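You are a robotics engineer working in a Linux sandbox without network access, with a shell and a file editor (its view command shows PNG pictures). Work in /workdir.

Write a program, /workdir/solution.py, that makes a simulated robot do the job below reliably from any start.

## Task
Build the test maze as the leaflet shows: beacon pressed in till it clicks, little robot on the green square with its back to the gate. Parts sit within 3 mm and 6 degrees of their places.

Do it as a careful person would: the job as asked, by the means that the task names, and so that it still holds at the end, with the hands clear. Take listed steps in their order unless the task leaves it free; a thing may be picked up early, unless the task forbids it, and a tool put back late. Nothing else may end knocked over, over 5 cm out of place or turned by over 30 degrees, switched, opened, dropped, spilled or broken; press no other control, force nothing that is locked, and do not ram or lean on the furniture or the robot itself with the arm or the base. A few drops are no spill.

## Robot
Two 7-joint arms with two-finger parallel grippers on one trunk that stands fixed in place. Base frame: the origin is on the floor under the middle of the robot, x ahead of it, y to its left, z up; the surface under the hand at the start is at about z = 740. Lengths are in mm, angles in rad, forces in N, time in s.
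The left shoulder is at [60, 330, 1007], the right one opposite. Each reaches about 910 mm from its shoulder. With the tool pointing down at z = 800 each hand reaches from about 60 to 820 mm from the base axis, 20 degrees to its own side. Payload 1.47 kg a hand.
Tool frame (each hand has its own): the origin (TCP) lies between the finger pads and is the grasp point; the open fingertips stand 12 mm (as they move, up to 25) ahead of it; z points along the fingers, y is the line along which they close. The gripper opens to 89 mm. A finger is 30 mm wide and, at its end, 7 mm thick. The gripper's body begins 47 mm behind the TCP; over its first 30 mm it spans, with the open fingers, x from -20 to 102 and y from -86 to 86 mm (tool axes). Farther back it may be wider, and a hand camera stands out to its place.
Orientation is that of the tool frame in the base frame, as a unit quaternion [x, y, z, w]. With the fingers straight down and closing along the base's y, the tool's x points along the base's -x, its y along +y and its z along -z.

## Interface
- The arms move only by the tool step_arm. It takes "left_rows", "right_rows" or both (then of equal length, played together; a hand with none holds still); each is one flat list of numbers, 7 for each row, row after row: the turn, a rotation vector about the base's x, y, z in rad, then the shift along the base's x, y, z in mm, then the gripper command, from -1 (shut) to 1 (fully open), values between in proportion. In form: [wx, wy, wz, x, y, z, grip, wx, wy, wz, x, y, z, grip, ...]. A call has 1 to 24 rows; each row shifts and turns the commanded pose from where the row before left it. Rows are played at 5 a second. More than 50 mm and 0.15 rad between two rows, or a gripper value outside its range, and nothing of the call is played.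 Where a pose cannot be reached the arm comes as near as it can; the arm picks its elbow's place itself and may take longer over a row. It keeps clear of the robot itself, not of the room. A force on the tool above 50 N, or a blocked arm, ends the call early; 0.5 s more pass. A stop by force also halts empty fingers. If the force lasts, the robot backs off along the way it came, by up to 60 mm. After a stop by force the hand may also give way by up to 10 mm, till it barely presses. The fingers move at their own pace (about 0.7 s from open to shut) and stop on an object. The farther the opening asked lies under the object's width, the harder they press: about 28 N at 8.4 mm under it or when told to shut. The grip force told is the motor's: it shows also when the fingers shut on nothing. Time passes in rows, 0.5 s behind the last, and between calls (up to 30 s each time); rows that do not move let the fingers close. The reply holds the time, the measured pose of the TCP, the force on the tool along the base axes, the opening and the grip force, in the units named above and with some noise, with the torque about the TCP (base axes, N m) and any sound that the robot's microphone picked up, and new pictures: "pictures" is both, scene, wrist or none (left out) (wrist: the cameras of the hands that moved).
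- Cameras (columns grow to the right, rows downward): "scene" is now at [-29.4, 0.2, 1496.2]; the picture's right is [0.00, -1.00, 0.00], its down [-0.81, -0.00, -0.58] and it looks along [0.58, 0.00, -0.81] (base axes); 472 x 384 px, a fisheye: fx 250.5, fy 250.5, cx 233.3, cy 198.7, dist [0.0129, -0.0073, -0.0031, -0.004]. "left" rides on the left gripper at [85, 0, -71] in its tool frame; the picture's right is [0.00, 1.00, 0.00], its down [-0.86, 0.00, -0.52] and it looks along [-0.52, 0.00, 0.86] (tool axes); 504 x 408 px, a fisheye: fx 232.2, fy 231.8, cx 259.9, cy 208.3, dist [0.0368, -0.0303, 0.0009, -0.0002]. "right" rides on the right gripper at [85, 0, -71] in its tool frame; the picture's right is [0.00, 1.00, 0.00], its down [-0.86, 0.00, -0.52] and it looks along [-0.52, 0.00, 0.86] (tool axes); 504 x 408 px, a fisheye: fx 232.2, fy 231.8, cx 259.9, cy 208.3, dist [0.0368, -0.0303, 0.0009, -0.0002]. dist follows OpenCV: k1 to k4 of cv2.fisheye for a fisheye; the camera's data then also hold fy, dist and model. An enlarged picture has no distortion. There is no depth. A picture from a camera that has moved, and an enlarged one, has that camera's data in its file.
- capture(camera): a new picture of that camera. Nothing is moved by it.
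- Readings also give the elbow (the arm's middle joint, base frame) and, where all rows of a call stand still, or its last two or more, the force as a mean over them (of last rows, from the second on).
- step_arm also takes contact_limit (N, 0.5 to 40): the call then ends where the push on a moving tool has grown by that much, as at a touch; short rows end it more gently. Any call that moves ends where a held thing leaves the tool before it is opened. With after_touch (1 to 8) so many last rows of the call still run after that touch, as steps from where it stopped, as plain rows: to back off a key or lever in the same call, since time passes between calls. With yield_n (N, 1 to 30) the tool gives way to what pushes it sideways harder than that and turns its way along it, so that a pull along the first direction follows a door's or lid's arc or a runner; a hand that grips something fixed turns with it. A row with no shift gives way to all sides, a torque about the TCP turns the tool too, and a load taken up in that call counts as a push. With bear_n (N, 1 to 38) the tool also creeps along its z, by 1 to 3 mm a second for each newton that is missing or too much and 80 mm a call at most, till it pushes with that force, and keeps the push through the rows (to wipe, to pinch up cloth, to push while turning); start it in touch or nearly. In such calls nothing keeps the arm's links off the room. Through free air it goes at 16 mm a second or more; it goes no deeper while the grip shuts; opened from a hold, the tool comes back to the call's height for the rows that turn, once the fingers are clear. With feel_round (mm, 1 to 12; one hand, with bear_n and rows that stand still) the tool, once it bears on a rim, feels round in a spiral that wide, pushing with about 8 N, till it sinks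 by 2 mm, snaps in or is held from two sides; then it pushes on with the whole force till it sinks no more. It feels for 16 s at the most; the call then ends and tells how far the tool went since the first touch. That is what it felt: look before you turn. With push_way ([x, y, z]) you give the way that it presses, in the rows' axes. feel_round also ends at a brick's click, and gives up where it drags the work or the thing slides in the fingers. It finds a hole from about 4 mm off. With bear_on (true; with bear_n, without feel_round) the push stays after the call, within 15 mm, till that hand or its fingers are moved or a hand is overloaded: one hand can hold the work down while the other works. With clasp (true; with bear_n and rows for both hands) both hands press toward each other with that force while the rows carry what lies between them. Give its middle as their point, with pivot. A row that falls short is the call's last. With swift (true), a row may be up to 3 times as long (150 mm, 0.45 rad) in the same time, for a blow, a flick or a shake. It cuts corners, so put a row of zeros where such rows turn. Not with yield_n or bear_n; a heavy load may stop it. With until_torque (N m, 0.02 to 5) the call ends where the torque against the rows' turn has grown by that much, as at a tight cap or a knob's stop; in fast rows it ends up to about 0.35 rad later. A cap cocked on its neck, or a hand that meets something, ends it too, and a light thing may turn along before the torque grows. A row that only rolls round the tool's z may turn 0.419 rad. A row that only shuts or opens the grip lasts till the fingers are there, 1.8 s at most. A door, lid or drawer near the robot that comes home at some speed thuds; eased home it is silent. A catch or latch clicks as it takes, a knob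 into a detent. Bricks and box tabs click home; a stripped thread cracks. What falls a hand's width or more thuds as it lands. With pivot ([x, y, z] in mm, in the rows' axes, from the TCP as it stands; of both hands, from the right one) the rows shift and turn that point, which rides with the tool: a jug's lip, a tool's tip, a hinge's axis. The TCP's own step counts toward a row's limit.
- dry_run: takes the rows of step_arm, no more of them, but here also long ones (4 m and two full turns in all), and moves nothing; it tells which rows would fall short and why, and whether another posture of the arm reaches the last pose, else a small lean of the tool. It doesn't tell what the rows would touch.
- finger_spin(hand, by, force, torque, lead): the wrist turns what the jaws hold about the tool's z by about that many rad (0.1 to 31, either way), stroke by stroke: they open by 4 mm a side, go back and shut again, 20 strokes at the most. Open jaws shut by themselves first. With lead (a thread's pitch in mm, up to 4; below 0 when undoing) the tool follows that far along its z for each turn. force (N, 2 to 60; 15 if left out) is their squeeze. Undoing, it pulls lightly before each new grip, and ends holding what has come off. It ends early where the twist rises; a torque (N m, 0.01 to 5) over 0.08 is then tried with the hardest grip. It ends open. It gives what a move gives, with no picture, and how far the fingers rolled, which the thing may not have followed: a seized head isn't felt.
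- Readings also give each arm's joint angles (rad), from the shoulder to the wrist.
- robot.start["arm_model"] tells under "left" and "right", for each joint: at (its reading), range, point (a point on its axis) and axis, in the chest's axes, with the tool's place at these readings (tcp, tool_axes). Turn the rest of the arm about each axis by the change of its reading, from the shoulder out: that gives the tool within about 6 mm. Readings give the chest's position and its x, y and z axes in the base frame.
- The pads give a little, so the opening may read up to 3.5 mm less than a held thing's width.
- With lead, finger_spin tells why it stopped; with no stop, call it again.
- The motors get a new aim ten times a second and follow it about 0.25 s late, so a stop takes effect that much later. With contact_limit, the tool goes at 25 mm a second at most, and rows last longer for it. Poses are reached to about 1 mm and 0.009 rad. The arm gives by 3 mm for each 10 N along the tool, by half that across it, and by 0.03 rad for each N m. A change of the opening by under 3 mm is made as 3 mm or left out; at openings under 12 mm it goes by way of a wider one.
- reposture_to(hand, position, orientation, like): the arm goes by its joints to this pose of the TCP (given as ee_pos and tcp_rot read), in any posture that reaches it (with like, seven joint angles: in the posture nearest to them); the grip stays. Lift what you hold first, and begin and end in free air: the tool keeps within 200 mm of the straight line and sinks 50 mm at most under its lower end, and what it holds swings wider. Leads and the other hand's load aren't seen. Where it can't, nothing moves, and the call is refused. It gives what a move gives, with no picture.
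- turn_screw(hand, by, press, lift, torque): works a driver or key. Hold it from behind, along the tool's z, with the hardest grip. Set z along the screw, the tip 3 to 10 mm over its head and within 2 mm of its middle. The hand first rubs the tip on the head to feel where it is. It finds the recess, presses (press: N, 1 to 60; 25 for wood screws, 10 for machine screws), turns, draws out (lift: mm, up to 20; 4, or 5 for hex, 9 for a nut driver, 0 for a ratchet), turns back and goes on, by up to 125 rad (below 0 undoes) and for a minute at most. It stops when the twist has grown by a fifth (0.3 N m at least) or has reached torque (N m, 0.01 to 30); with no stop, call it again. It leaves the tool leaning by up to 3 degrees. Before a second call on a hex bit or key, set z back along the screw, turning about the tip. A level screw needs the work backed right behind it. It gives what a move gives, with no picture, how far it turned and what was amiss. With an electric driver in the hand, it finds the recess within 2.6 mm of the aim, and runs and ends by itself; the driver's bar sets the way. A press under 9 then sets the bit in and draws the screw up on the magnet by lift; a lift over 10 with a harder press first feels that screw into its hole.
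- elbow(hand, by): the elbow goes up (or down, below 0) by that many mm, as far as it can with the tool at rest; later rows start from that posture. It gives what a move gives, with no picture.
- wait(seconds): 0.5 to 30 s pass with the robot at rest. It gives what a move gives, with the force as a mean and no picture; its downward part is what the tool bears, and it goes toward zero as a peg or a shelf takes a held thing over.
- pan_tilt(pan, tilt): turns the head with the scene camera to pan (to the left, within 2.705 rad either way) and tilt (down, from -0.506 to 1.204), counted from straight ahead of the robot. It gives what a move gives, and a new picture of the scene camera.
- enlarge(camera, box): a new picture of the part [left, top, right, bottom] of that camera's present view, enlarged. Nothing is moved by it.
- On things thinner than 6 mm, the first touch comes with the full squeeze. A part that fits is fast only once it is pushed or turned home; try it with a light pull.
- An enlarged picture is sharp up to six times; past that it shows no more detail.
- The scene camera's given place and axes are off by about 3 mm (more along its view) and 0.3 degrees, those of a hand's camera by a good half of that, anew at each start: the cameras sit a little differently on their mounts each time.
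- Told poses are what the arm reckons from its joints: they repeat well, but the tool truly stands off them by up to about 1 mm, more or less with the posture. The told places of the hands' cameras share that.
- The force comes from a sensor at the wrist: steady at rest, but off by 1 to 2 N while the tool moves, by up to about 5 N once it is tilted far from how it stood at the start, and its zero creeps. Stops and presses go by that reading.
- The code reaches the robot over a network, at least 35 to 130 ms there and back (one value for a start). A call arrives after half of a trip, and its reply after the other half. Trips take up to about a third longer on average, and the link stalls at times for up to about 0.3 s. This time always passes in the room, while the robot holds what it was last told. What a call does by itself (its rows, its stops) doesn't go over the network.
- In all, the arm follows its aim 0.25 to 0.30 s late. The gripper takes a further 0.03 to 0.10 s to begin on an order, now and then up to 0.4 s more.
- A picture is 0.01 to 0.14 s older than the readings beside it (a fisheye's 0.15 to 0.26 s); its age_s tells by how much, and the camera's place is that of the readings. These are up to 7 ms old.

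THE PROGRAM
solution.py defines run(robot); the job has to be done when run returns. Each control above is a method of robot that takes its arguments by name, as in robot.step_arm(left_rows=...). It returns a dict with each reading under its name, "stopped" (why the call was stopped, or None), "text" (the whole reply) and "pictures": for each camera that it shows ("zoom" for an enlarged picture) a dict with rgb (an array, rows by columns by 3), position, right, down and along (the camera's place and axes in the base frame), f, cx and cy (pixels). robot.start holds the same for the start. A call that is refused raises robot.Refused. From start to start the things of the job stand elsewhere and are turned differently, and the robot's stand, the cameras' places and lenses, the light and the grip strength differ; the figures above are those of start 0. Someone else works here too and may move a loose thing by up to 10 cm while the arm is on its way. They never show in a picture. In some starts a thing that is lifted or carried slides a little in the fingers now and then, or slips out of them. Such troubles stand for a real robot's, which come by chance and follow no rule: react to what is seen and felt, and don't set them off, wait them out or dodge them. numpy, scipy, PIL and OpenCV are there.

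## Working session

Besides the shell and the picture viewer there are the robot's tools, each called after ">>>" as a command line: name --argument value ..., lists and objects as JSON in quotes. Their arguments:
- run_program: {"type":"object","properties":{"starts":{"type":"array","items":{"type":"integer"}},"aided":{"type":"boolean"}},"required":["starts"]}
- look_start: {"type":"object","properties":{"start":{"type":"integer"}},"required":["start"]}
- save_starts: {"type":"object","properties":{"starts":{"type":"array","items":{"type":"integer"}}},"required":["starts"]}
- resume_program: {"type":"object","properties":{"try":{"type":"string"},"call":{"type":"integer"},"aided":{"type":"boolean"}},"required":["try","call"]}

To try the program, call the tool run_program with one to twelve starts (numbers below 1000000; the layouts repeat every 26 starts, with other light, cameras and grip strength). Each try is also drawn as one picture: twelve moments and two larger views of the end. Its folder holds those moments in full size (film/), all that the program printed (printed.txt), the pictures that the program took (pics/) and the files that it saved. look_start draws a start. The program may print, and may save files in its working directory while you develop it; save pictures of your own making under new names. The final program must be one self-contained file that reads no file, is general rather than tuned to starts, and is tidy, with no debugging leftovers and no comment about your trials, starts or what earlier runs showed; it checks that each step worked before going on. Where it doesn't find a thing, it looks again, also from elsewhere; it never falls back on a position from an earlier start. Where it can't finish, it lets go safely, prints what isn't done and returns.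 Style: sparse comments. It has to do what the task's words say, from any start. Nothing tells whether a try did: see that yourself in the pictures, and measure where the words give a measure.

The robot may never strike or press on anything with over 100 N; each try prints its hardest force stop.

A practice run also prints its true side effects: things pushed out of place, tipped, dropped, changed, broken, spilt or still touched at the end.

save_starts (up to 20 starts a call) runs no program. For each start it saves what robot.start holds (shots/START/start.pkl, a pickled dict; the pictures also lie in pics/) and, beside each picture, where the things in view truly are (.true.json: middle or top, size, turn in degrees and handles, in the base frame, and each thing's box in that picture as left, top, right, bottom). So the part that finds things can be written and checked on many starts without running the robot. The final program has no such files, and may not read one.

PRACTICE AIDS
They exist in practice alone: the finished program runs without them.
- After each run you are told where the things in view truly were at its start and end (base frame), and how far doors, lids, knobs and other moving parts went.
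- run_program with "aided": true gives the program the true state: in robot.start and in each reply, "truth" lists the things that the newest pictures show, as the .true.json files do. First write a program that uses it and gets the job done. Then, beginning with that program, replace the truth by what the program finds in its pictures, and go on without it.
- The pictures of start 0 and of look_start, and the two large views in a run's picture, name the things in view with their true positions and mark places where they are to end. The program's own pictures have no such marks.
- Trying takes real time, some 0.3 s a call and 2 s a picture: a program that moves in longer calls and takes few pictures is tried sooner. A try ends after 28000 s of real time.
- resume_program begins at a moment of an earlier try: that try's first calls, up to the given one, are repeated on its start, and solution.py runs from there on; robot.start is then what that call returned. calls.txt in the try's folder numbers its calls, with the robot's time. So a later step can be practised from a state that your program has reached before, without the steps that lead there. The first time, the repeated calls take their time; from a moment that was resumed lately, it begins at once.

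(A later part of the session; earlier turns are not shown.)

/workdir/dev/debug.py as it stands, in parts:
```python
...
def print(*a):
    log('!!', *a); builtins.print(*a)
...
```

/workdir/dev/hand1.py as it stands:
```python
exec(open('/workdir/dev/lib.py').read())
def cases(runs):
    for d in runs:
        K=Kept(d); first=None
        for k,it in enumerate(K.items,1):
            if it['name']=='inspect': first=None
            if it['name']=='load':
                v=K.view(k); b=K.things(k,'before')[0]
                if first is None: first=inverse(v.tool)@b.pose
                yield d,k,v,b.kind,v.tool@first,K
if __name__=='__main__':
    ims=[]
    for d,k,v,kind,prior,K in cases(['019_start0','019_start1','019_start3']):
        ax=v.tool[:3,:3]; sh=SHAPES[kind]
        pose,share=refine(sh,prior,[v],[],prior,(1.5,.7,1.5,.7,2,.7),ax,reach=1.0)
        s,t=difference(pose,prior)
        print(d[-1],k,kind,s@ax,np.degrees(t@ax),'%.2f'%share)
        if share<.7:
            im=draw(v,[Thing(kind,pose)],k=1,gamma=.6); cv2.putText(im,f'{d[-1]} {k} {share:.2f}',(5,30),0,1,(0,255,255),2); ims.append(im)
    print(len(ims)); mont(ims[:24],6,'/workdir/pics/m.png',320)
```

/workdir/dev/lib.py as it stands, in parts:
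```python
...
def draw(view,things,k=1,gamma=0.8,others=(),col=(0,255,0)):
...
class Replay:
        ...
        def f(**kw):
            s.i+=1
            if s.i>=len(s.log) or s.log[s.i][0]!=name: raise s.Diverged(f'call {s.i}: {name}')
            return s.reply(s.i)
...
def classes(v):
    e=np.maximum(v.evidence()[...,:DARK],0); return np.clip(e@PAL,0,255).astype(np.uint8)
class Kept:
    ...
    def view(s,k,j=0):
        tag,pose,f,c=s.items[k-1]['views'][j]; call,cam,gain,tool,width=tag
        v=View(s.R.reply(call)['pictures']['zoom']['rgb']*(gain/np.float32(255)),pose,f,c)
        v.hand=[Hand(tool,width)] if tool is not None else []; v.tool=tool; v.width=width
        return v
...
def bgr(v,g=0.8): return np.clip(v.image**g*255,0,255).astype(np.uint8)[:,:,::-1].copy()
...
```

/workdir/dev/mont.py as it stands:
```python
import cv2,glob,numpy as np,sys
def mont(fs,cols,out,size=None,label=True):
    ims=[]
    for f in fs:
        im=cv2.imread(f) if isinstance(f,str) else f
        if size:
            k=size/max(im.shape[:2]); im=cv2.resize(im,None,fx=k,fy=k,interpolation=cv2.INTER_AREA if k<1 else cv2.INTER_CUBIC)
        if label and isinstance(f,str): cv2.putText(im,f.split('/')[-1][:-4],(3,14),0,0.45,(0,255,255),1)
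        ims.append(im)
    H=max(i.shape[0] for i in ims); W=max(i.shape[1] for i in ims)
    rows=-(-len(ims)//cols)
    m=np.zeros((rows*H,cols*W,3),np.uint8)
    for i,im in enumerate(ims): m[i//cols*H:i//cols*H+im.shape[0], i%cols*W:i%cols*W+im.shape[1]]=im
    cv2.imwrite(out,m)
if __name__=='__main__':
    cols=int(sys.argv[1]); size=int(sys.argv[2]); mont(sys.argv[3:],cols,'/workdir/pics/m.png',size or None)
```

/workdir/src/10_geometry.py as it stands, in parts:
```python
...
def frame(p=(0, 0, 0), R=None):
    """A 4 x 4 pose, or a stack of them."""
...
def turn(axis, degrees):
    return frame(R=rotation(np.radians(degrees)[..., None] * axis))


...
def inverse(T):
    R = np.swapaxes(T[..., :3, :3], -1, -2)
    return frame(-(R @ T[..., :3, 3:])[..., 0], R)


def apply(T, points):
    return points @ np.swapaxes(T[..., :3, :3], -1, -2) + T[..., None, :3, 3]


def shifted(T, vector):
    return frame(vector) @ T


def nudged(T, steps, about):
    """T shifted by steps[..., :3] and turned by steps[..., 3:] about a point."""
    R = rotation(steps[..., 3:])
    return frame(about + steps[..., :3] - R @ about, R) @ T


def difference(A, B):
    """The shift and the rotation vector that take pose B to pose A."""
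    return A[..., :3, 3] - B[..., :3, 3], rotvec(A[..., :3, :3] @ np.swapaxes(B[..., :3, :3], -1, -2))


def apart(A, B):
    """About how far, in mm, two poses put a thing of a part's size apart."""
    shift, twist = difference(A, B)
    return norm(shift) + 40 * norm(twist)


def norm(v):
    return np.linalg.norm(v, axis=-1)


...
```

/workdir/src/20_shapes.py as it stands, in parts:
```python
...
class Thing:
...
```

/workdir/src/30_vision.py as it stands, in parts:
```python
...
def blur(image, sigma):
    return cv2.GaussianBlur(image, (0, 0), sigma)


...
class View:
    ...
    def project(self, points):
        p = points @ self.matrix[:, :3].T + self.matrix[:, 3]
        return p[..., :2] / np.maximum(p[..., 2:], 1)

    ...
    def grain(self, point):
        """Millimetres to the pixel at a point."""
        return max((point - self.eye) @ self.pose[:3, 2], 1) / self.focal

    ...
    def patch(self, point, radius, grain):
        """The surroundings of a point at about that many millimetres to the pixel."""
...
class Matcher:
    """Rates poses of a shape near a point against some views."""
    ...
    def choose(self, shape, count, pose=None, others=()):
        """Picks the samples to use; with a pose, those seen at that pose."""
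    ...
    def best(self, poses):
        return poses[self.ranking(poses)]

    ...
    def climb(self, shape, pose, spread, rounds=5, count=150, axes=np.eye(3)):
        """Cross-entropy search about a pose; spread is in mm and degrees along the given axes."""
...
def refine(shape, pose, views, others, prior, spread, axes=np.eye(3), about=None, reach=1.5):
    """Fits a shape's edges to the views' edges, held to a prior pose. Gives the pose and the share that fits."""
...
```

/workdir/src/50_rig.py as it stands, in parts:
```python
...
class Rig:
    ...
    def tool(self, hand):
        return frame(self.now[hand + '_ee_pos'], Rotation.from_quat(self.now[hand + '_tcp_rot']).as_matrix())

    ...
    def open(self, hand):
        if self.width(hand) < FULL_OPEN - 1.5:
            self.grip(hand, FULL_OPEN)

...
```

```bash
cd /workdir && cat > dev/x1.py <<'E'
exec(open('/workdir/dev/hand1.py').read().split("if __name__")[0])
ims=[]
for d,k,v,kind,prior,K in cases(['019_start0','019_start3']):
    if (d[-1],k) in (('3',50),('0',74),('0',76),('0',49),('0',203),('0',205)):
        ax=v.tool[:3,:3]; sh=SHAPES[kind]
        pose,share=refine(sh,prior,[v],[],prior,(1.5,.7,1.5,.7,2,.7),ax,reach=1.0)
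        im=draw(v,[Thing(kind,pose)],k=1,gamma=.55); uv=v.project(apply(pose,sh.corners)); c=((uv.min(0)+uv.max(0))/2).astype(int); r=int(np.ptp(uv,axis=0).max()/2+25)
        ims.append(cv2.getRectSubPix(im,(2*r,2*r),tuple(map(float,c)))); print(v.size,v.grain(pose[:3,3]))
mont(ims,3,'/workdir/pics/m.png',620)
E
python3 dev/x1.py
```

```text
[504 504] 0.24605962520526548
[504 504] 0.2758177640487206
[504 504] 0.25776034908954754
[504 504] 0.3815841631341929
[504 504] 0.3785256714508342
[504 504] 0.30410531195816204
```

View /workdir/pics/m.png

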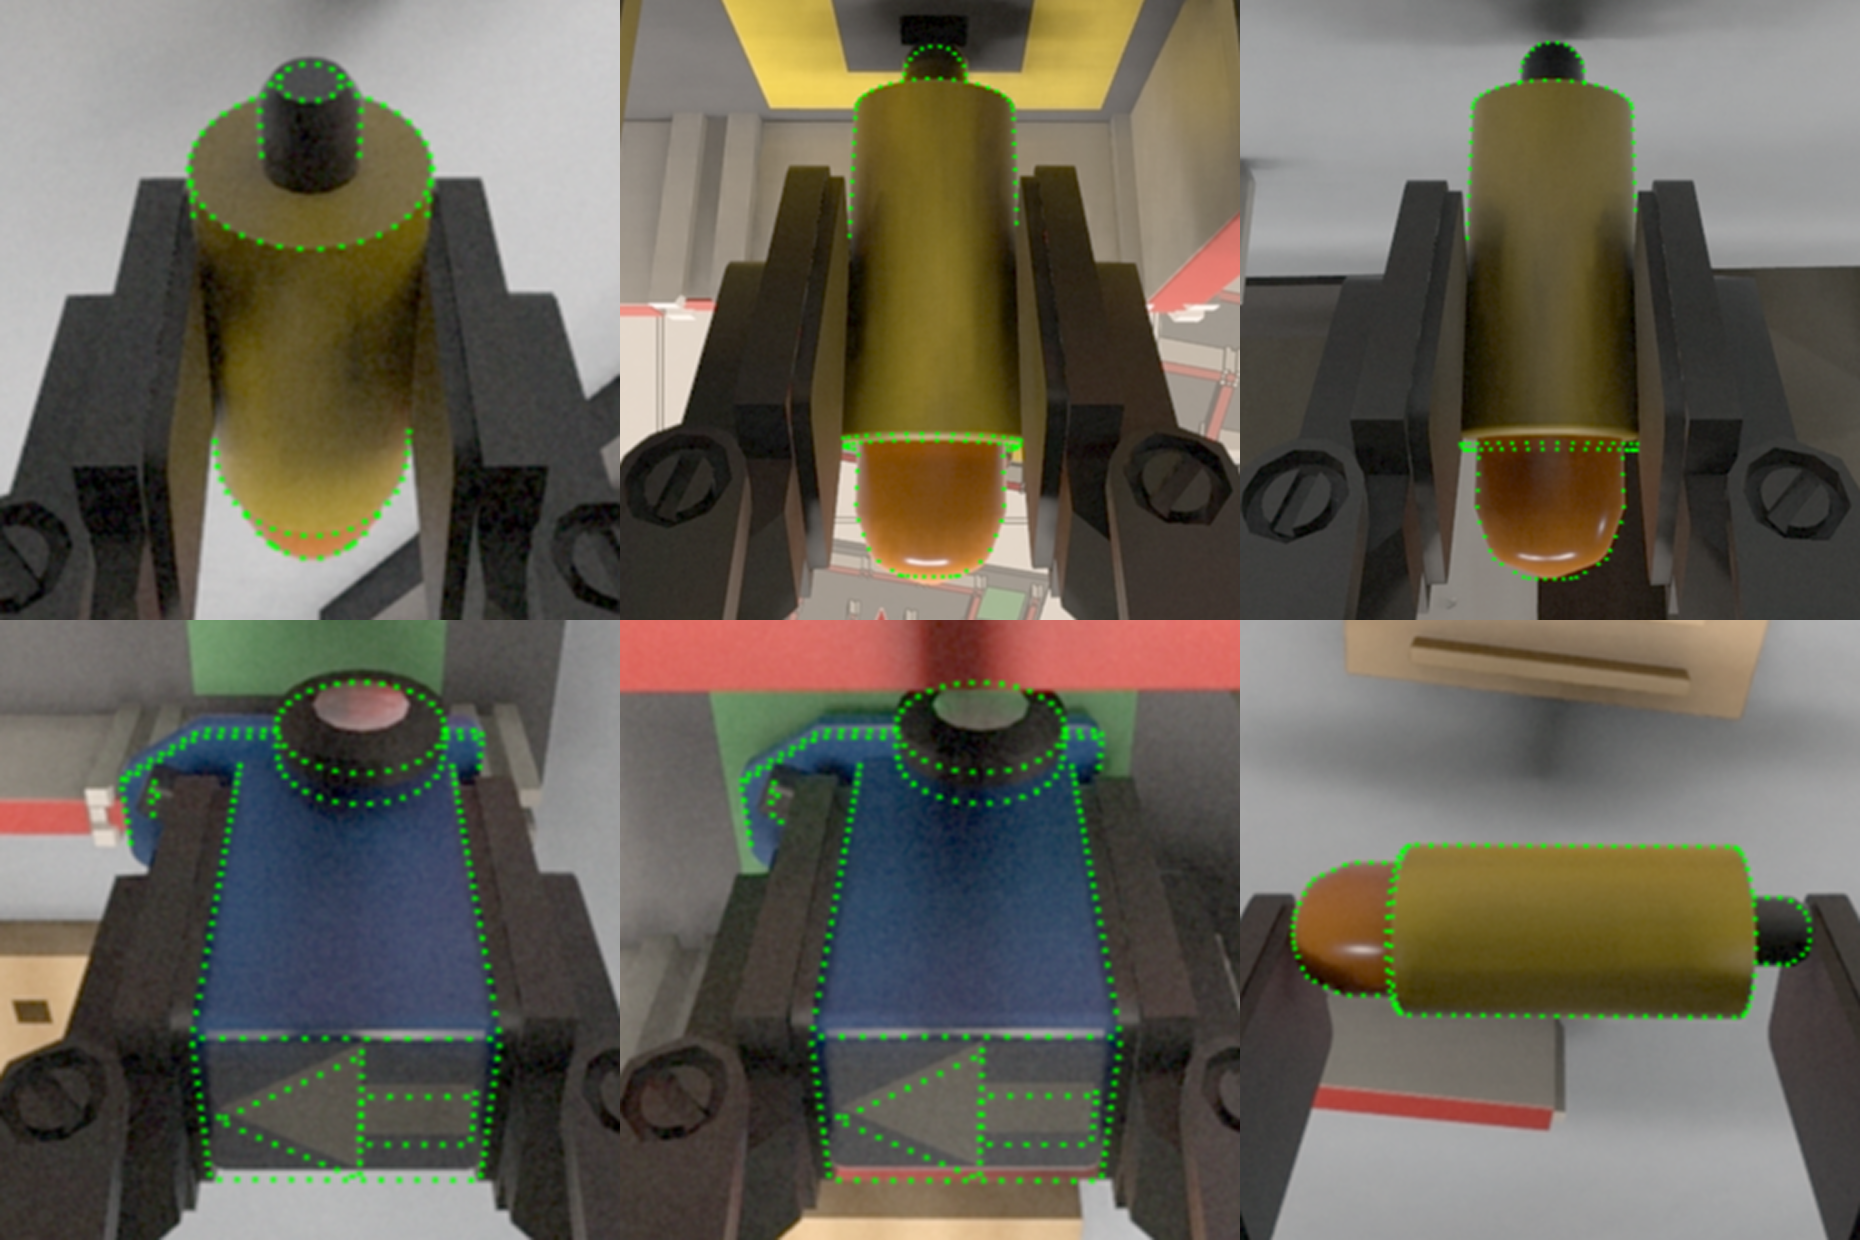

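```bash
cd /workdir && cat > dev/hand2.py <<'E'
exec(open('/workdir/dev/hand1.py').read().split("if __name__")[0])
def distinct(poses, count, spacing):
    chosen = []
    while len(poses) and len(chosen) < count:
        chosen.append(poses[0])
        poses = poses[apart(poses, poses[0]) > spacing]
    return chosen
TINT=float(sys.argv[1]); GRAIN=float(sys.argv[2]); N=int(sys.argv[3])
def in_hand(kind, prior, view, tool):
    shape, axes = SHAPES[kind], tool[:3, :3]
    middle = apply(prior, shape.middle[None])[0]
    matcher = Matcher([view], middle, shape.radius + 20, GRAIN).choose(shape, 200, prior)
    matcher.samples=[(s,a*TINT,e,l) for s,a,e,l in matcher.samples]
    steps = RNG.standard_normal((6000, 6)) * (4, 0, 4, 0, 0.14, 0) * RNG.uniform(0.3, 1.5, (6000, 1))
    poses = matcher.best(nudged(prior, steps @ np.kron(np.eye(2), axes).T, middle))
    fits = []
    for start in [prior] + distinct(poses[:300], N, 3):
        if start is not prior: start = matcher.climb(shape, start, (1, 0, 1, 0, 2, 0), 3, 100, axes)
        pose, share = refine(shape, start, [view], [], start, (1.5, 0.5, 1.5, 0.5, 2, 0.5), axes, reach=1.0)
        fits.append((share - 0.004 * apart(pose, prior), pose))
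    return max(fits, key=lambda f: f[0])
rng=np.random.default_rng(1); res={}; ims=[]
C=list(cases(['019_start0','019_start1','019_start3']))
for n,(d,k,v,kind,prior,K) in enumerate(C):
    if (d[-1],k) in (('0',177),('0',178)) or (d[-1]=='3' and k>50) or (n%2 and kind in('post','wall')): continue
    ax=v.tool[:3,:3]; sh=SHAPES[kind]; mid=apply(prior,sh.middle[None])[0]; t=time.time()
    q0,ref=in_hand(kind,prior,v,v.tool); t=time.time()-t
    def err(a,b):
        ends=np.array([(0,0,-10),(0,0,50)] if kind in('post','beacon') else [(30,0,0),(-30,0,0)],float)
        return norm(apply(a,ends)-apply(b,ends)).max()
    out=[]
    for j in range(2):
        st=rng.uniform(-1,1,6)*(6,0,6,0,.17,0)
        p=nudged(prior,st@np.kron(np.eye(2),ax).T,mid)
        q,pose=in_hand(kind,p,v,v.tool); out.append(err(pose,ref))
    res.setdefault(kind,[]).append([err(ref,prior),q0]+out)
for kind,r in res.items():
    r=np.array(r); print(kind,len(r),'nominal',np.percentile(r[:,0],[50,90,100]),'q',np.percentile(r[:,1],[0,10,50]),'perturbed',np.percentile(r[:,2:],[50,75,90,100]),'t %.1f'%t)
E
(python3 dev/hand2.py 0 0.7 5 > /tmp/a.txt &  python3 dev/hand2.py 0.4 0.7 5 > /tmp/b.txt; wait); cat /tmp/a.txt /tmp/b.txt
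```

```text
post 20 nominal [0.48 1.3  1.42] q [0.73 0.8  0.86] perturbed [ 0.29  0.62  0.84 14.48] t 0.3
beacon 39 nominal [1.39 4.97 7.05] q [0.68 0.7  0.76] perturbed [0.4  3.1  5.35 9.8 ] t 0.3
wall 18 nominal [0.71 2.04 8.74] q [0.73 0.82 0.91] perturbed [0.12 0.27 0.35 0.47] t 0.3
robot 2 nominal [2.05 2.06 2.06] q [0.57 0.58 0.6 ] perturbed [0.08 0.08 0.08 0.08] t 0.3
gate 4 nominal [1.15 3.42 4.08] q [0.66 0.7  0.8 ] perturbed [0.16 0.63 1.63 2.59] t 0.3
post 20 nominal [0.65 1.3  1.39] q [0.73 0.81 0.86] perturbed [0.31 0.73 1.19 2.37] t 0.3
beacon 39 nominal [1.1  4.26 7.06] q [0.67 0.68 0.74] perturbed [ 2.36  6.45  7.74 18.04] t 0.3
wall 18 nominal [0.68 2.14 8.74] q [0.73 0.82 0.91] perturbed [0.14 0.38 0.86 1.3 ] t 0.3
robot 2 nominal [2.06 2.07 2.07] q [0.57 0.58 0.6 ] perturbed [0.05 0.06 0.07 0.07] t 0.3
gate 4 nominal [1.   1.89 2.11] q [0.64 0.68 0.79] perturbed [2.16 3.66 4.38 5.82] t 0.3
```

```bash
cd /workdir && cat > dev/x1.py <<'E'
exec(open('/workdir/dev/lib.py').read())
ims=[]
for d,k,p in (('019_start0',208,(464,-304,758)),('019_start0',211,(464,-304,758)),('019_start0',199,(530,497,766)),('019_start0',202,(530,497,766)),('019_start0',47,(435,416,752)),('019_start0',78,(450,-450,774))):
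    K=Kept(d); v=K.view(k).patch(np.array(p,float),55,0.3)
    im=bgr(v,.7); ims+=[im,classes(v)]
    hsv=cv2.cvtColor(blur(v.image,1.5)+np.float32(.01),cv2.COLOR_RGB2HSV)
    m=(hsv[...,1]>.15)&(hsv[...,0]>70)&(hsv[...,0]<260)
    if m.sum()>50:
        for lo,hi in ((0,.1),(.1,.2),(.2,.35),(.35,1)):
            mm=m&(hsv[...,2]>lo)&(hsv[...,2]<=hi)
            if mm.sum()>50: print(k,lo,mm.sum(),np.percentile(hsv[mm],[10,50,90],axis=0).T.round(2).tolist())
mont(ims,6,'/workdir/pics/m.png',300)
E
python3 dev/x1.py
```

```text
208 0.1 927 [[129.08, 130.67, 133.08], [0.19, 0.25, 0.28], [0.17, 0.19, 0.2]]
208 0.2 617 [[118.94, 126.69, 130.47], [0.23, 0.31, 0.41], [0.2, 0.21, 0.31]]
208 0.35 1355 [[100.57, 114.97, 116.05], [0.42, 0.45, 0.45], [0.44, 0.63, 0.66]]
211 0.2 5452 [[123.28, 129.05, 133.17], [0.16, 0.19, 0.29], [0.22, 0.23, 0.25]]
211 0.35 6150 [[108.07, 113.49, 114.54], [0.41, 0.43, 0.45], [0.49, 0.65, 0.71]]
199 0 301 [[217.55, 220.62, 227.44], [0.24, 0.48, 0.62], [0.04, 0.06, 0.09]]
199 0.1 379 [[216.21, 217.61, 220.1], [0.33, 0.69, 0.73], [0.12, 0.17, 0.19]]
199 0.2 315 [[217.67, 219.41, 222.79], [0.21, 0.43, 0.64], [0.22, 0.27, 0.32]]
199 0.35 86 [[218.73, 220.33, 223.56], [0.17, 0.29, 0.46], [0.36, 0.39, 0.44]]
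202 0 3961 [[215.99, 221.3, 228.11], [0.27, 0.58, 0.7], [0.03, 0.06, 0.09]]
202 0.1 9839 [[215.85, 217.09, 218.92], [0.56, 0.66, 0.74], [0.13, 0.17, 0.19]]
202 0.2 2958 [[216.19, 217.73, 227.48], [0.19, 0.54, 0.74], [0.2, 0.25, 0.33]]
202 0.35 224 [[217.13, 219.23, 223.7], [0.16, 0.26, 0.52], [0.35, 0.38, 0.42]]
```

View /workdir/pics/m.png

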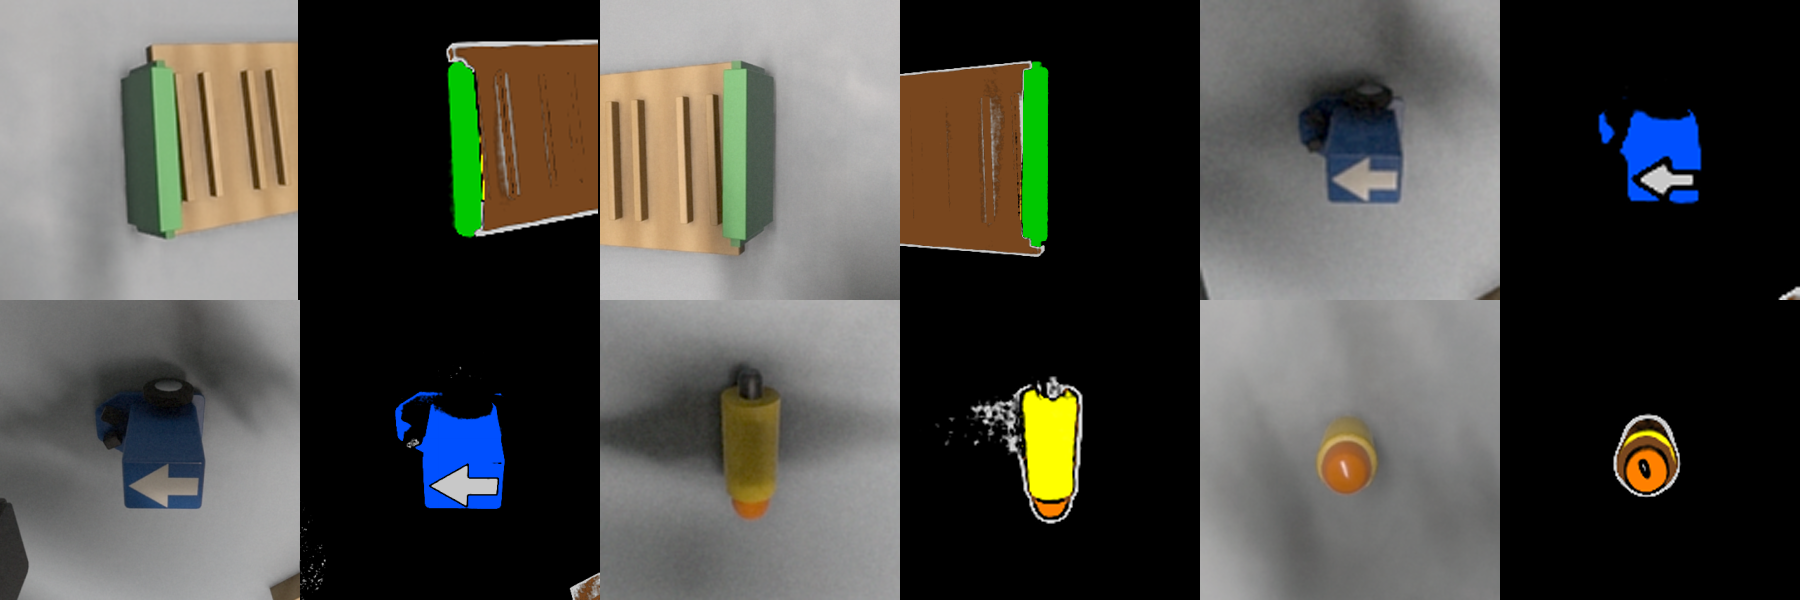

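```bash
cd /workdir && cat src/10_geometry.py > solution.py && cat >> solution.py <<'E'
np.set_printoptions(precision=1,suppress=True)
def run(robot):
    h='right'; g=-1.0
    def tool(r): return frame(r[h+'_ee_pos'], Rotation.from_quat(r[h+'_tcp_rot']).as_matrix())
    now=robot.start; T0=tool(now); P=frame((T0[0,3],T0[1,3],T0[2,3]-31.5-4))
    bottom=frame((615.5,0,T0[2,3]-31.5)); grasp=inverse(bottom)@T0; top=shifted(bottom,-3.8*Z)
    def play(poses,pace=1.5,**k):
        nonlocal now
        at=tool(now); rows=[]
        for p in poses:
            s,w=difference(p,at); n=int(max(1,np.ceil(norm(s)/pace),np.ceil(norm(w)/.04))); at=p
            rows+=[[*(w/n),*(s/n),g]]*n+[[0]*6+[g]]
        now=robot.step_arm(right_rows=[float(x) for r in rows for x in r],**k)
        return now['stopped']
    for mode in ('plain','tilt+','tilt-'):
      for off in ((0,0),(-.7,0),(.7,0),(1.4,0),(-1.4,0),(2.1,0),(-2.1,0),(-.7,1.5),(0,-1.5)):
        def W(s,z,th): return shifted(top,(s+off[0],off[1],z))@turn(Y,th)@grasp
        e=-1 if mode=='tilt-' else 1
        if mode=='plain': a=W(0,4,0); way=[W(0,-5,0)]
        else: a=W(-1.2*e,5.5,4.5*e); way=[W(-1.2*e,.3,4.5*e),W(1.2*e,.3,4.5*e),W(1.2*e,-2.3,0),W(0,-5,0)]
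        play([a],4); play([a]); e0=(tool(now)-a)[:3,3]; t=now['clock']
        st=play(way,contact_limit=8)
        print(mode,off,e0,'end',(tool(now)-way[-1])[:3,3],now[h+'_wrist_force'],'%.1f s'%(now['clock']-t),(st or '')[:17])
        play([shifted(tool(now),(T0-tool(now))[2,3]*Z)],3)
    robot.enlarge(camera='right',box=[180,120,340,280])
E
```

```text
(no output)
```

>>> resume_program --try "runs/019_start0" --call 701

```text
start 0: the program ran to its end; ended at 1368 s after 109 calls; force stops 0; side effects: maze wall is still touched; picture: runs/021_start0/film.png
truly, at the start (base frame, mm): maze post middle [413.0, 236.0, 763.0], turned 91.0 degrees; maze post middle [562.0, 420.0, 763.0], turned -31.0 degrees; maze post middle [638.0, 397.0, 763.0], turned -11.0 degrees; maze post middle [707.0, 224.0, 763.0], turned 160.0 degrees; maze post middle [746.0, 238.0, 763.0], turned -23.0 degrees; maze post middle [439.0, 303.0, 763.0], turned 137.0 degrees; maze wall middle [389.0, -220.0, 758.0], turned 60.0 degrees; maze wall middle [698.0, -238.0, 763.0], turned -59.0 degrees; maze wall middle [874.0, -180.0, 758.0], turned 118.0 degrees; maze wall middle [480.0, -211.0, 758.0], turned 35.0 degrees; maze wall middle [376.0, -325.0, 758.0], turned 87.0 degrees; maze wall middle [786.0, -277.0, 758.0], turned -78.0 degrees; green gate middle [464.0, -304.0, 758.0], turned -93.0 degrees; little robot middle [530.0, 497.0, 766.0], turned 47.0 degrees; beacon middle [435.0, 416.0, 752.0], turned -176.0 degrees; post holder middle [600.0, 300.0, 748.0], turned -90.0 degrees
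truly, at the end (base frame, mm): maze post middle [574.0, -84.0, 768.0], turned 0.0 degrees; maze post middle [574.0, 84.0, 768.0], turned 0.0 degrees; maze post middle [658.0, 84.0, 768.0], turned 0.0 degrees; maze post middle [658.0, -84.0, 768.0], turned 90.0 degrees; maze post middle [658.0, 0.0, 768.0], turned -90.0 degrees; maze wall middle [532.0, 84.0, 773.0], turned -180.0 degrees; maze wall middle [658.0, 42.0, 773.0], turned -89.0 degrees; maze wall middle [658.0, 126.0, 773.0], turned 90.0 degrees; maze wall middle [574.0, -43.0, 773.0], turned -89.0 degrees; maze wall middle [615.0, -2.0, 813.0], turned 180.0 degrees; green gate middle [464.0, -304.0, 758.0], turned -93.0 degrees; little robot middle [530.0, 497.0, 766.0], turned 47.0 degrees; beacon middle [700.0, 126.0, 781.0], turned -97.0 degrees; maze leaflet middle [904.0, 114.0, 873.0], turned -93.0 degrees; wall holder middle [615.0, -300.0, 747.0], turned -90.0 degrees; post holder middle [600.0, 300.0, 748.0], turned -90.0 degrees
plain (0, 0) [0.2 0.2 0.9] end [2.3 0.4 5.4] [-0.3, -1.2, 8.0] 2.3 s 
plain (-0.7, 0) [ 0.1 -0.7  0.2] end [1.7 0.5 5.9] [-0.5, -0.1, 1.5] 2.4 s stopped in row 8 
plain (0.7, 0) [-0.8  0.5 -0.2] end [ 2.1 -0.4  5.5] [-0.4, -0.9, 8.2] 2.0 s 
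plain (1.4, 0) [0.1 0.5 0.6] end [0.8 0.5 4.6] [-2.1, -0.5, 7.2] 2.2 s 
plain (-1.4, 0) [-0.3 -0.4  1. ] end [1.4 0.6 5.7] [-0.9, -0.6, 1.5] 2.4 s stopped in row 8 
plain (2.1, 0) [-0.3  0.6  0.2] end [0.8 0.7 4.3] [-2.1, -0.5, 6.8] 2.2 s 
plain (-2.1, 0) [ 0.3  0.5 -0.5] end [0.9 0.5 5.5] [-0.6, -0.1, 7.1] 2.0 s 
plain (-0.7, 1.5) [ 0.1 -0.6  0.3] end [1.9 0.6 5.5] [-0.6, -1.0, 6.9] 2.2 s 
plain (0, -1.5) [ 0.5  1.2 -0.7] end [ 1.2 -0.1  5.5] [-0.6, -0.4, 7.2] 2.0 s 
tilt+ (0, 0) [ 0.3  0.4 -0.1] end [-0.7 -0.4 -0.1] [-0.7, 0.0, 0.3] 3.6 s 
tilt+ (-0.7, 0) [-0.4  0.1 -0.3] end [0.4 0.2 0.9] [-0.6, 0.1, 0.5] 3.6 s 
tilt+ (0.7, 0) [-0.2 -0.  -0.2] end [1.  0.  0.1] [-0.8, 0.0, 0.6] 3.6 s 
tilt+ (1.4, 0) [-0.1 -0.2 -0.2] end [0.  0.2 0.6] [-0.5, -0.3, 0.5] 3.6 s 
tilt+ (-1.4, 0) [ 0.2 -0.9  0. ] end [1.3 0.6 5.7] [0.0, -0.2, 8.0] 3.6 s 
tilt+ (2.1, 0) [-0.3 -0.3 -0.3] end [-0.   0.4 -0.3] [-0.4, 0.0, 0.6] 3.6 s 
tilt+ (-2.1, 0) [ 0.1 -0.3  0.1] end [1.9 0.5 5.5] [-0.3, -0.6, 7.9] 3.6 s 
tilt+ (-0.7, 1.5) [-0.5  0.4  0.6] end [ 0.1 -0.1 -0.3] [-0.5, 0.0, 0.7] 3.6 s 
tilt+ (0, -1.5) [ 0.4 -0.2  0.1] end [-0.2  0.4 -0.4] [-0.7, 0.4, 0.4] 3.6 s 
tilt- (0, 0) [-0.  -0.1 -0.5] end [-0.5  0.1 -0.1] [-0.7, 0.0, 0.7] 3.6 s 
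tilt- (-0.7, 0) [ 0.1 -0.6 -0.1] end [ 0.4  0.  -0.4] [-0.7, -0.3, 0.7] 3.6 s 
tilt- (0.7, 0) [ 0.9  0.2 -0.3] end [-0.2 -0.1 -0.4] [-0.8, 0.0, 0.5] 3.6 s 
tilt- (1.4, 0) [ 0.9  0.8 -0.1] end [-0.2  0.1  0.2] [-0.9, 0.1, 0.7] 3.6 s 
tilt- (-1.4, 0) [ 0.2  0.7 -0.7] end [ 1.7 -0.2  5.2] [-0.9, -0.8, 7.7] 3.6 s 
tilt- (2.1, 0) [-0.5 -0.3 -0.2] end [0.1 0.5 0. ] [-0.6, 0.0, 0.4] 3.6 s 
tilt- (-2.1, 0) [-0.  -0.2 -0. ] end [1.5 0.8 5.9] [-0.7, -0.2, 1.1] 3.9 s stopped in row 15
tilt- (-0.7, 1.5) [ 0.2  0.1 -0.1] end [ 0.2  0.3 -0.3] [-0.7, 0.1, 0.7] 3.8 s 
tilt- (0, -1.5) [ 0.5 -0.4  0.2] end [-0.3  0.6  0. ] [-0.6, 0.1, 0.6] 3.6 s
```

```bash
cd /workdir && sed -n 56,68p runs/019_start0/calls.txt; cat src/10_geometry.py > solution.py && cat >> solution.py <<'E'
np.set_printoptions(precision=1,suppress=True)
def run(robot):
    h='left'; g=2*6/89-1
    def tool(r): return frame(r[h+'_ee_pos'], Rotation.from_quat(r[h+'_tcp_rot']).as_matrix())
    now=robot.start; T0=tool(now)
    def play(poses,pace=1.5,**k):
        nonlocal now
        at=tool(now); rows=[]
        for p in poses:
            s,w=difference(p,at); n=int(max(1,np.ceil(norm(s)/pace),np.ceil(norm(w)/.04))); at=p
            rows+=[[*(w/n),*(s/n),g]]*n+[[0]*6+[g]]
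        now=robot.step_arm(left_rows=[float(x) for r in rows for x in r],**k)
        return now['stopped']
    for mode in ('plain','yield','feel'):
      for off in ((0,0),(-1,0),(1,0),(0,1),(1.7,0),(-1.7,0),(0,-1.7),(2.5,1),(-2,-2)):
        a=shifted(T0,(*off,0)); play([a],4); play([a]); e0=(tool(now)-T0)[:3,3]; t=now['clock']
        if mode=='plain': st=play([shifted(a,-20*Z)],2,contact_limit=14)
        if mode=='yield': st=play([shifted(a,-20*Z)],2,contact_limit=14,yield_n=2)
        if mode=='feel':
            now=robot.step_arm(left_rows=[0,0,0,0,0,0,g]*2,bear_n=12,feel_round=4,push_way=[0,0,-1]); st=now['stopped']
        print(mode,off,e0,'end',(tool(now)-T0)[:3,3],np.degrees(difference(tool(now),T0)[1]),now[h+'_wrist_force'],'%.1f s'%(now['clock']-t),(st or '')[:17])
        play([shifted(tool(now),(T0-tool(now))[2,3]*Z)],3)
    robot.enlarge(camera='left',box=[180,120,340,280])
E
```

```text
56 89.0 s step_arm
57 89.2 s enlarge
58 89.2 s enlarge
59 90.7 s step_arm
60 95.3 s step_arm
61 95.4 s enlarge
62 95.5 s enlarge
63 96.8 s step_arm
64 99.7 s step_arm
65 101.2 s step_arm
66 104.2 s step_arm
67 106.1 s step_arm
68 106.2 s enlarge
```

>>> resume_program --try "runs/019_start0" --call 63

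```text
start 0: the program ran to its end; ended at 301 s after 109 calls; force stops 0; side effects: maze post is still touched; picture: runs/022_start0/film.png
truly, at the start (base frame, mm): maze post middle [413.0, 236.0, 763.0], turned 91.0 degrees; maze post middle [562.0, 420.0, 763.0], turned -31.0 degrees; maze post middle [638.0, 397.0, 763.0], turned -11.0 degrees; maze post middle [707.0, 224.0, 763.0], turned 160.0 degrees; maze post middle [746.0, 238.0, 763.0], turned -23.0 degrees; maze post middle [439.0, 303.0, 763.0], turned 137.0 degrees; maze wall middle [389.0, -220.0, 758.0], turned 60.0 degrees; maze wall middle [698.0, -238.0, 763.0], turned -59.0 degrees; maze wall middle [874.0, -180.0, 758.0], turned 118.0 degrees; maze wall middle [480.0, -211.0, 758.0], turned 35.0 degrees; maze wall middle [376.0, -325.0, 758.0], turned 87.0 degrees; maze wall middle [786.0, -277.0, 758.0], turned -78.0 degrees; green gate middle [464.0, -304.0, 758.0], turned -93.0 degrees; little robot middle [530.0, 497.0, 766.0], turned 47.0 degrees; beacon middle [435.0, 416.0, 752.0], turned -176.0 degrees; post holder middle [600.0, 300.0, 748.0], turned -90.0 degrees
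truly, at the end (base frame, mm): maze post middle [413.0, 236.0, 763.0], turned 91.0 degrees; maze post middle [575.0, 84.0, 781.0], turned 0.0 degrees; maze post middle [638.0, 397.0, 763.0], turned -11.0 degrees; maze post middle [707.0, 224.0, 763.0], turned 160.0 degrees; maze post middle [746.0, 238.0, 763.0], turned -23.0 degrees; maze post middle [439.0, 303.0, 763.0], turned 137.0 degrees; maze wall middle [389.0, -220.0, 758.0], turned 60.0 degrees; maze wall middle [698.0, -238.0, 763.0], turned -59.0 degrees; maze wall middle [874.0, -180.0, 758.0], turned 118.0 degrees; maze wall middle [480.0, -211.0, 758.0], turned 35.0 degrees; maze wall middle [376.0, -325.0, 758.0], turned 87.0 degrees; maze wall middle [786.0, -277.0, 758.0], turned -78.0 degrees; green gate middle [464.0, -304.0, 758.0], turned -93.0 degrees; little robot middle [530.0, 497.0, 766.0], turned 47.0 degrees; beacon middle [435.0, 416.0, 752.0], turned -176.0 degrees; post holder middle [600.0, 300.0, 748.0], turned -90.0 degrees
7, 0) [2.5 0.3 0.6] end [ 2.5 -0.2 -2.5] [-0.2 -0.  -0. ] [-0.5, 0.0, 1.1] 2.1 s stopped in row 8 
plain (-1.7, 0) [-1.6 -0.5 -0.5] end [ -0.6   0.4 -12.6] [-0.1 -0.  -0. ] [-4.4, 3.7, 12.2] 2.8 s 
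plain (0, -1.7) [-0.2 -2.3 -0.2] end [ 0.9 -2.2 -2.4] [ 0.1 -0.3  0. ] [-0.2, 0.5, 1.1] 2.2 s stopped in row 8 
plain (2.5, 1) [ 2.4  1.1 -0.1] end [ 4.1  0.4 -2.3] [ 0.  -0.1 -0.1] [-0.3, 0.3, 0.7] 2.1 s stopped in row 8 
plain (-2, -2) [-2.2 -1.8 -0.3] end [-1.  -2.4 -2.4] [-0.1 -0.3 -0. ] [-0.4, 0.3, 0.6] 2.0 s stopped in row 7 
yield (0, 0) [ 0.  -0.1  0.2] end [ -1.4   0.7 -12.5] [ 0.2 -0.3  0. ] [1.4, -0.4, 5.3] 3.0 s 
yield (-1, 0) [-1.7 -0.5  0.2] end [ -0.7   0.5 -12.5] [-0.2 -0.  -0. ] [1.1, 0.3, 5.0] 3.1 s 
yield (1, 0) [ 1.4 -0.5 -0.1] end [ 2.9 -0.3 -2.7] [-0.1 -0.2 -0. ] [-0.3, 0.3, 0.9] 2.1 s stopped in row 8 
yield (0, 1) [-0.3  0.6 -0.4] end [ -0.6   0.5 -12.3] [0.3 0.1 0. ] [-0.2, 0.0, 1.2] 2.8 s stopped in row 11
yield (1.7, 0) [ 1.6 -0.2  0.7] end [ 3.2 -0.6 -2.5] [-0.1 -0.1 -0. ] [-0.4, 0.4, 0.5] 2.1 s stopped in row 8 
yield (-1.7, 0) [-1.2  0.2  0.3] end [ -0.9   0.1 -12.3] [0.3 0.2 0. ] [0.4, 0.6, 0.8] 3.0 s stopped in row 12
yield (0, -1.7) [-0.4 -1.7 -0.6] end [ 1.3 -2.6 -2.4] [ 0.1 -0.2  0. ] [-0.3, 0.8, 0.2] 2.0 s stopped in row 8 
yield (2.5, 1) [2.5 1.6 0.3] end [ 5.3 -0.1 -2.7] [-0.  -0.2  0.1] [-0.3, 0.5, 0.7] 2.1 s stopped in row 8 
yield (-2, -2) [-2.1 -2.2  0. ] end [-0.4 -2.4 -2.6] [-0.1 -0.  -0. ] [-0.4, 0.7, 1.4] 2.1 s stopped in row 8 
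feel (0, 0) [0.  0.3 0.1] end [ -0.7   0.7 -12.6] [-0.   0.1  0.1] [-0.6, 1.0, 0.0] 2.7 s stopped in row 2 
feel (-1, 0) [-0.6  0.7 -0.3] end [ -2.7   0.1 -12.2] [ 0.9 -3.   0.1] [-0.4, 0.9, 1.6] 10.2 s stopped in row 2 
feel (1, 0) [ 1.4  0.1 -0.3] end [ -1.1   0.5 -12.6] [ 0.1 -0.5  0.2] [-0.4, 1.2, 1.0] 3.0 s stopped in row 2 
feel (0, 1) [0.  1.1 0. ] end [ -2.3   0.4 -12.8] [ 0.7 -3.  -0. ] [-0.3, 0.9, 1.2] 10.2 s stopped in row 2 
feel (1.7, 0) [ 1.2 -0.4  0.2] end [ -0.9   1.  -12.7] [-0.5 -1.  -0.2] [-0.5, 0.3, 1.0] 6.3 s stopped in row 2 
feel (-1.7, 0) [-1.7  0.   0.6] end [ -2.1   0.6 -13.1] [-0.2 -2.3  0.5] [0.8, 0.6, 0.4] 9.9 s stopped in row 2 
feel (0, -1.7) [-0.4 -1.4 -0.3] end [ -1.1   1.1 -12.9] [-0.3 -0.8 -0.1] [-0.6, 0.8, 0.7] 6.4 s stopped in row 2 
feel (2.5, 1) [ 2.7  0.4 -0.1] end [ -1.    1.1 -12.9] [-0.6 -0.7 -0.2] [-0.5, 0.3, 0.3] 6.2 s stopped in row 2 
feel (-2, -2) [-2.3 -2.1  0. ] end [ -0.8   1.1 -13. ] [-0.5 -0.8  0.1] [-0.5, 0.1, 0.8] 6.7 s stopped in row 2
```

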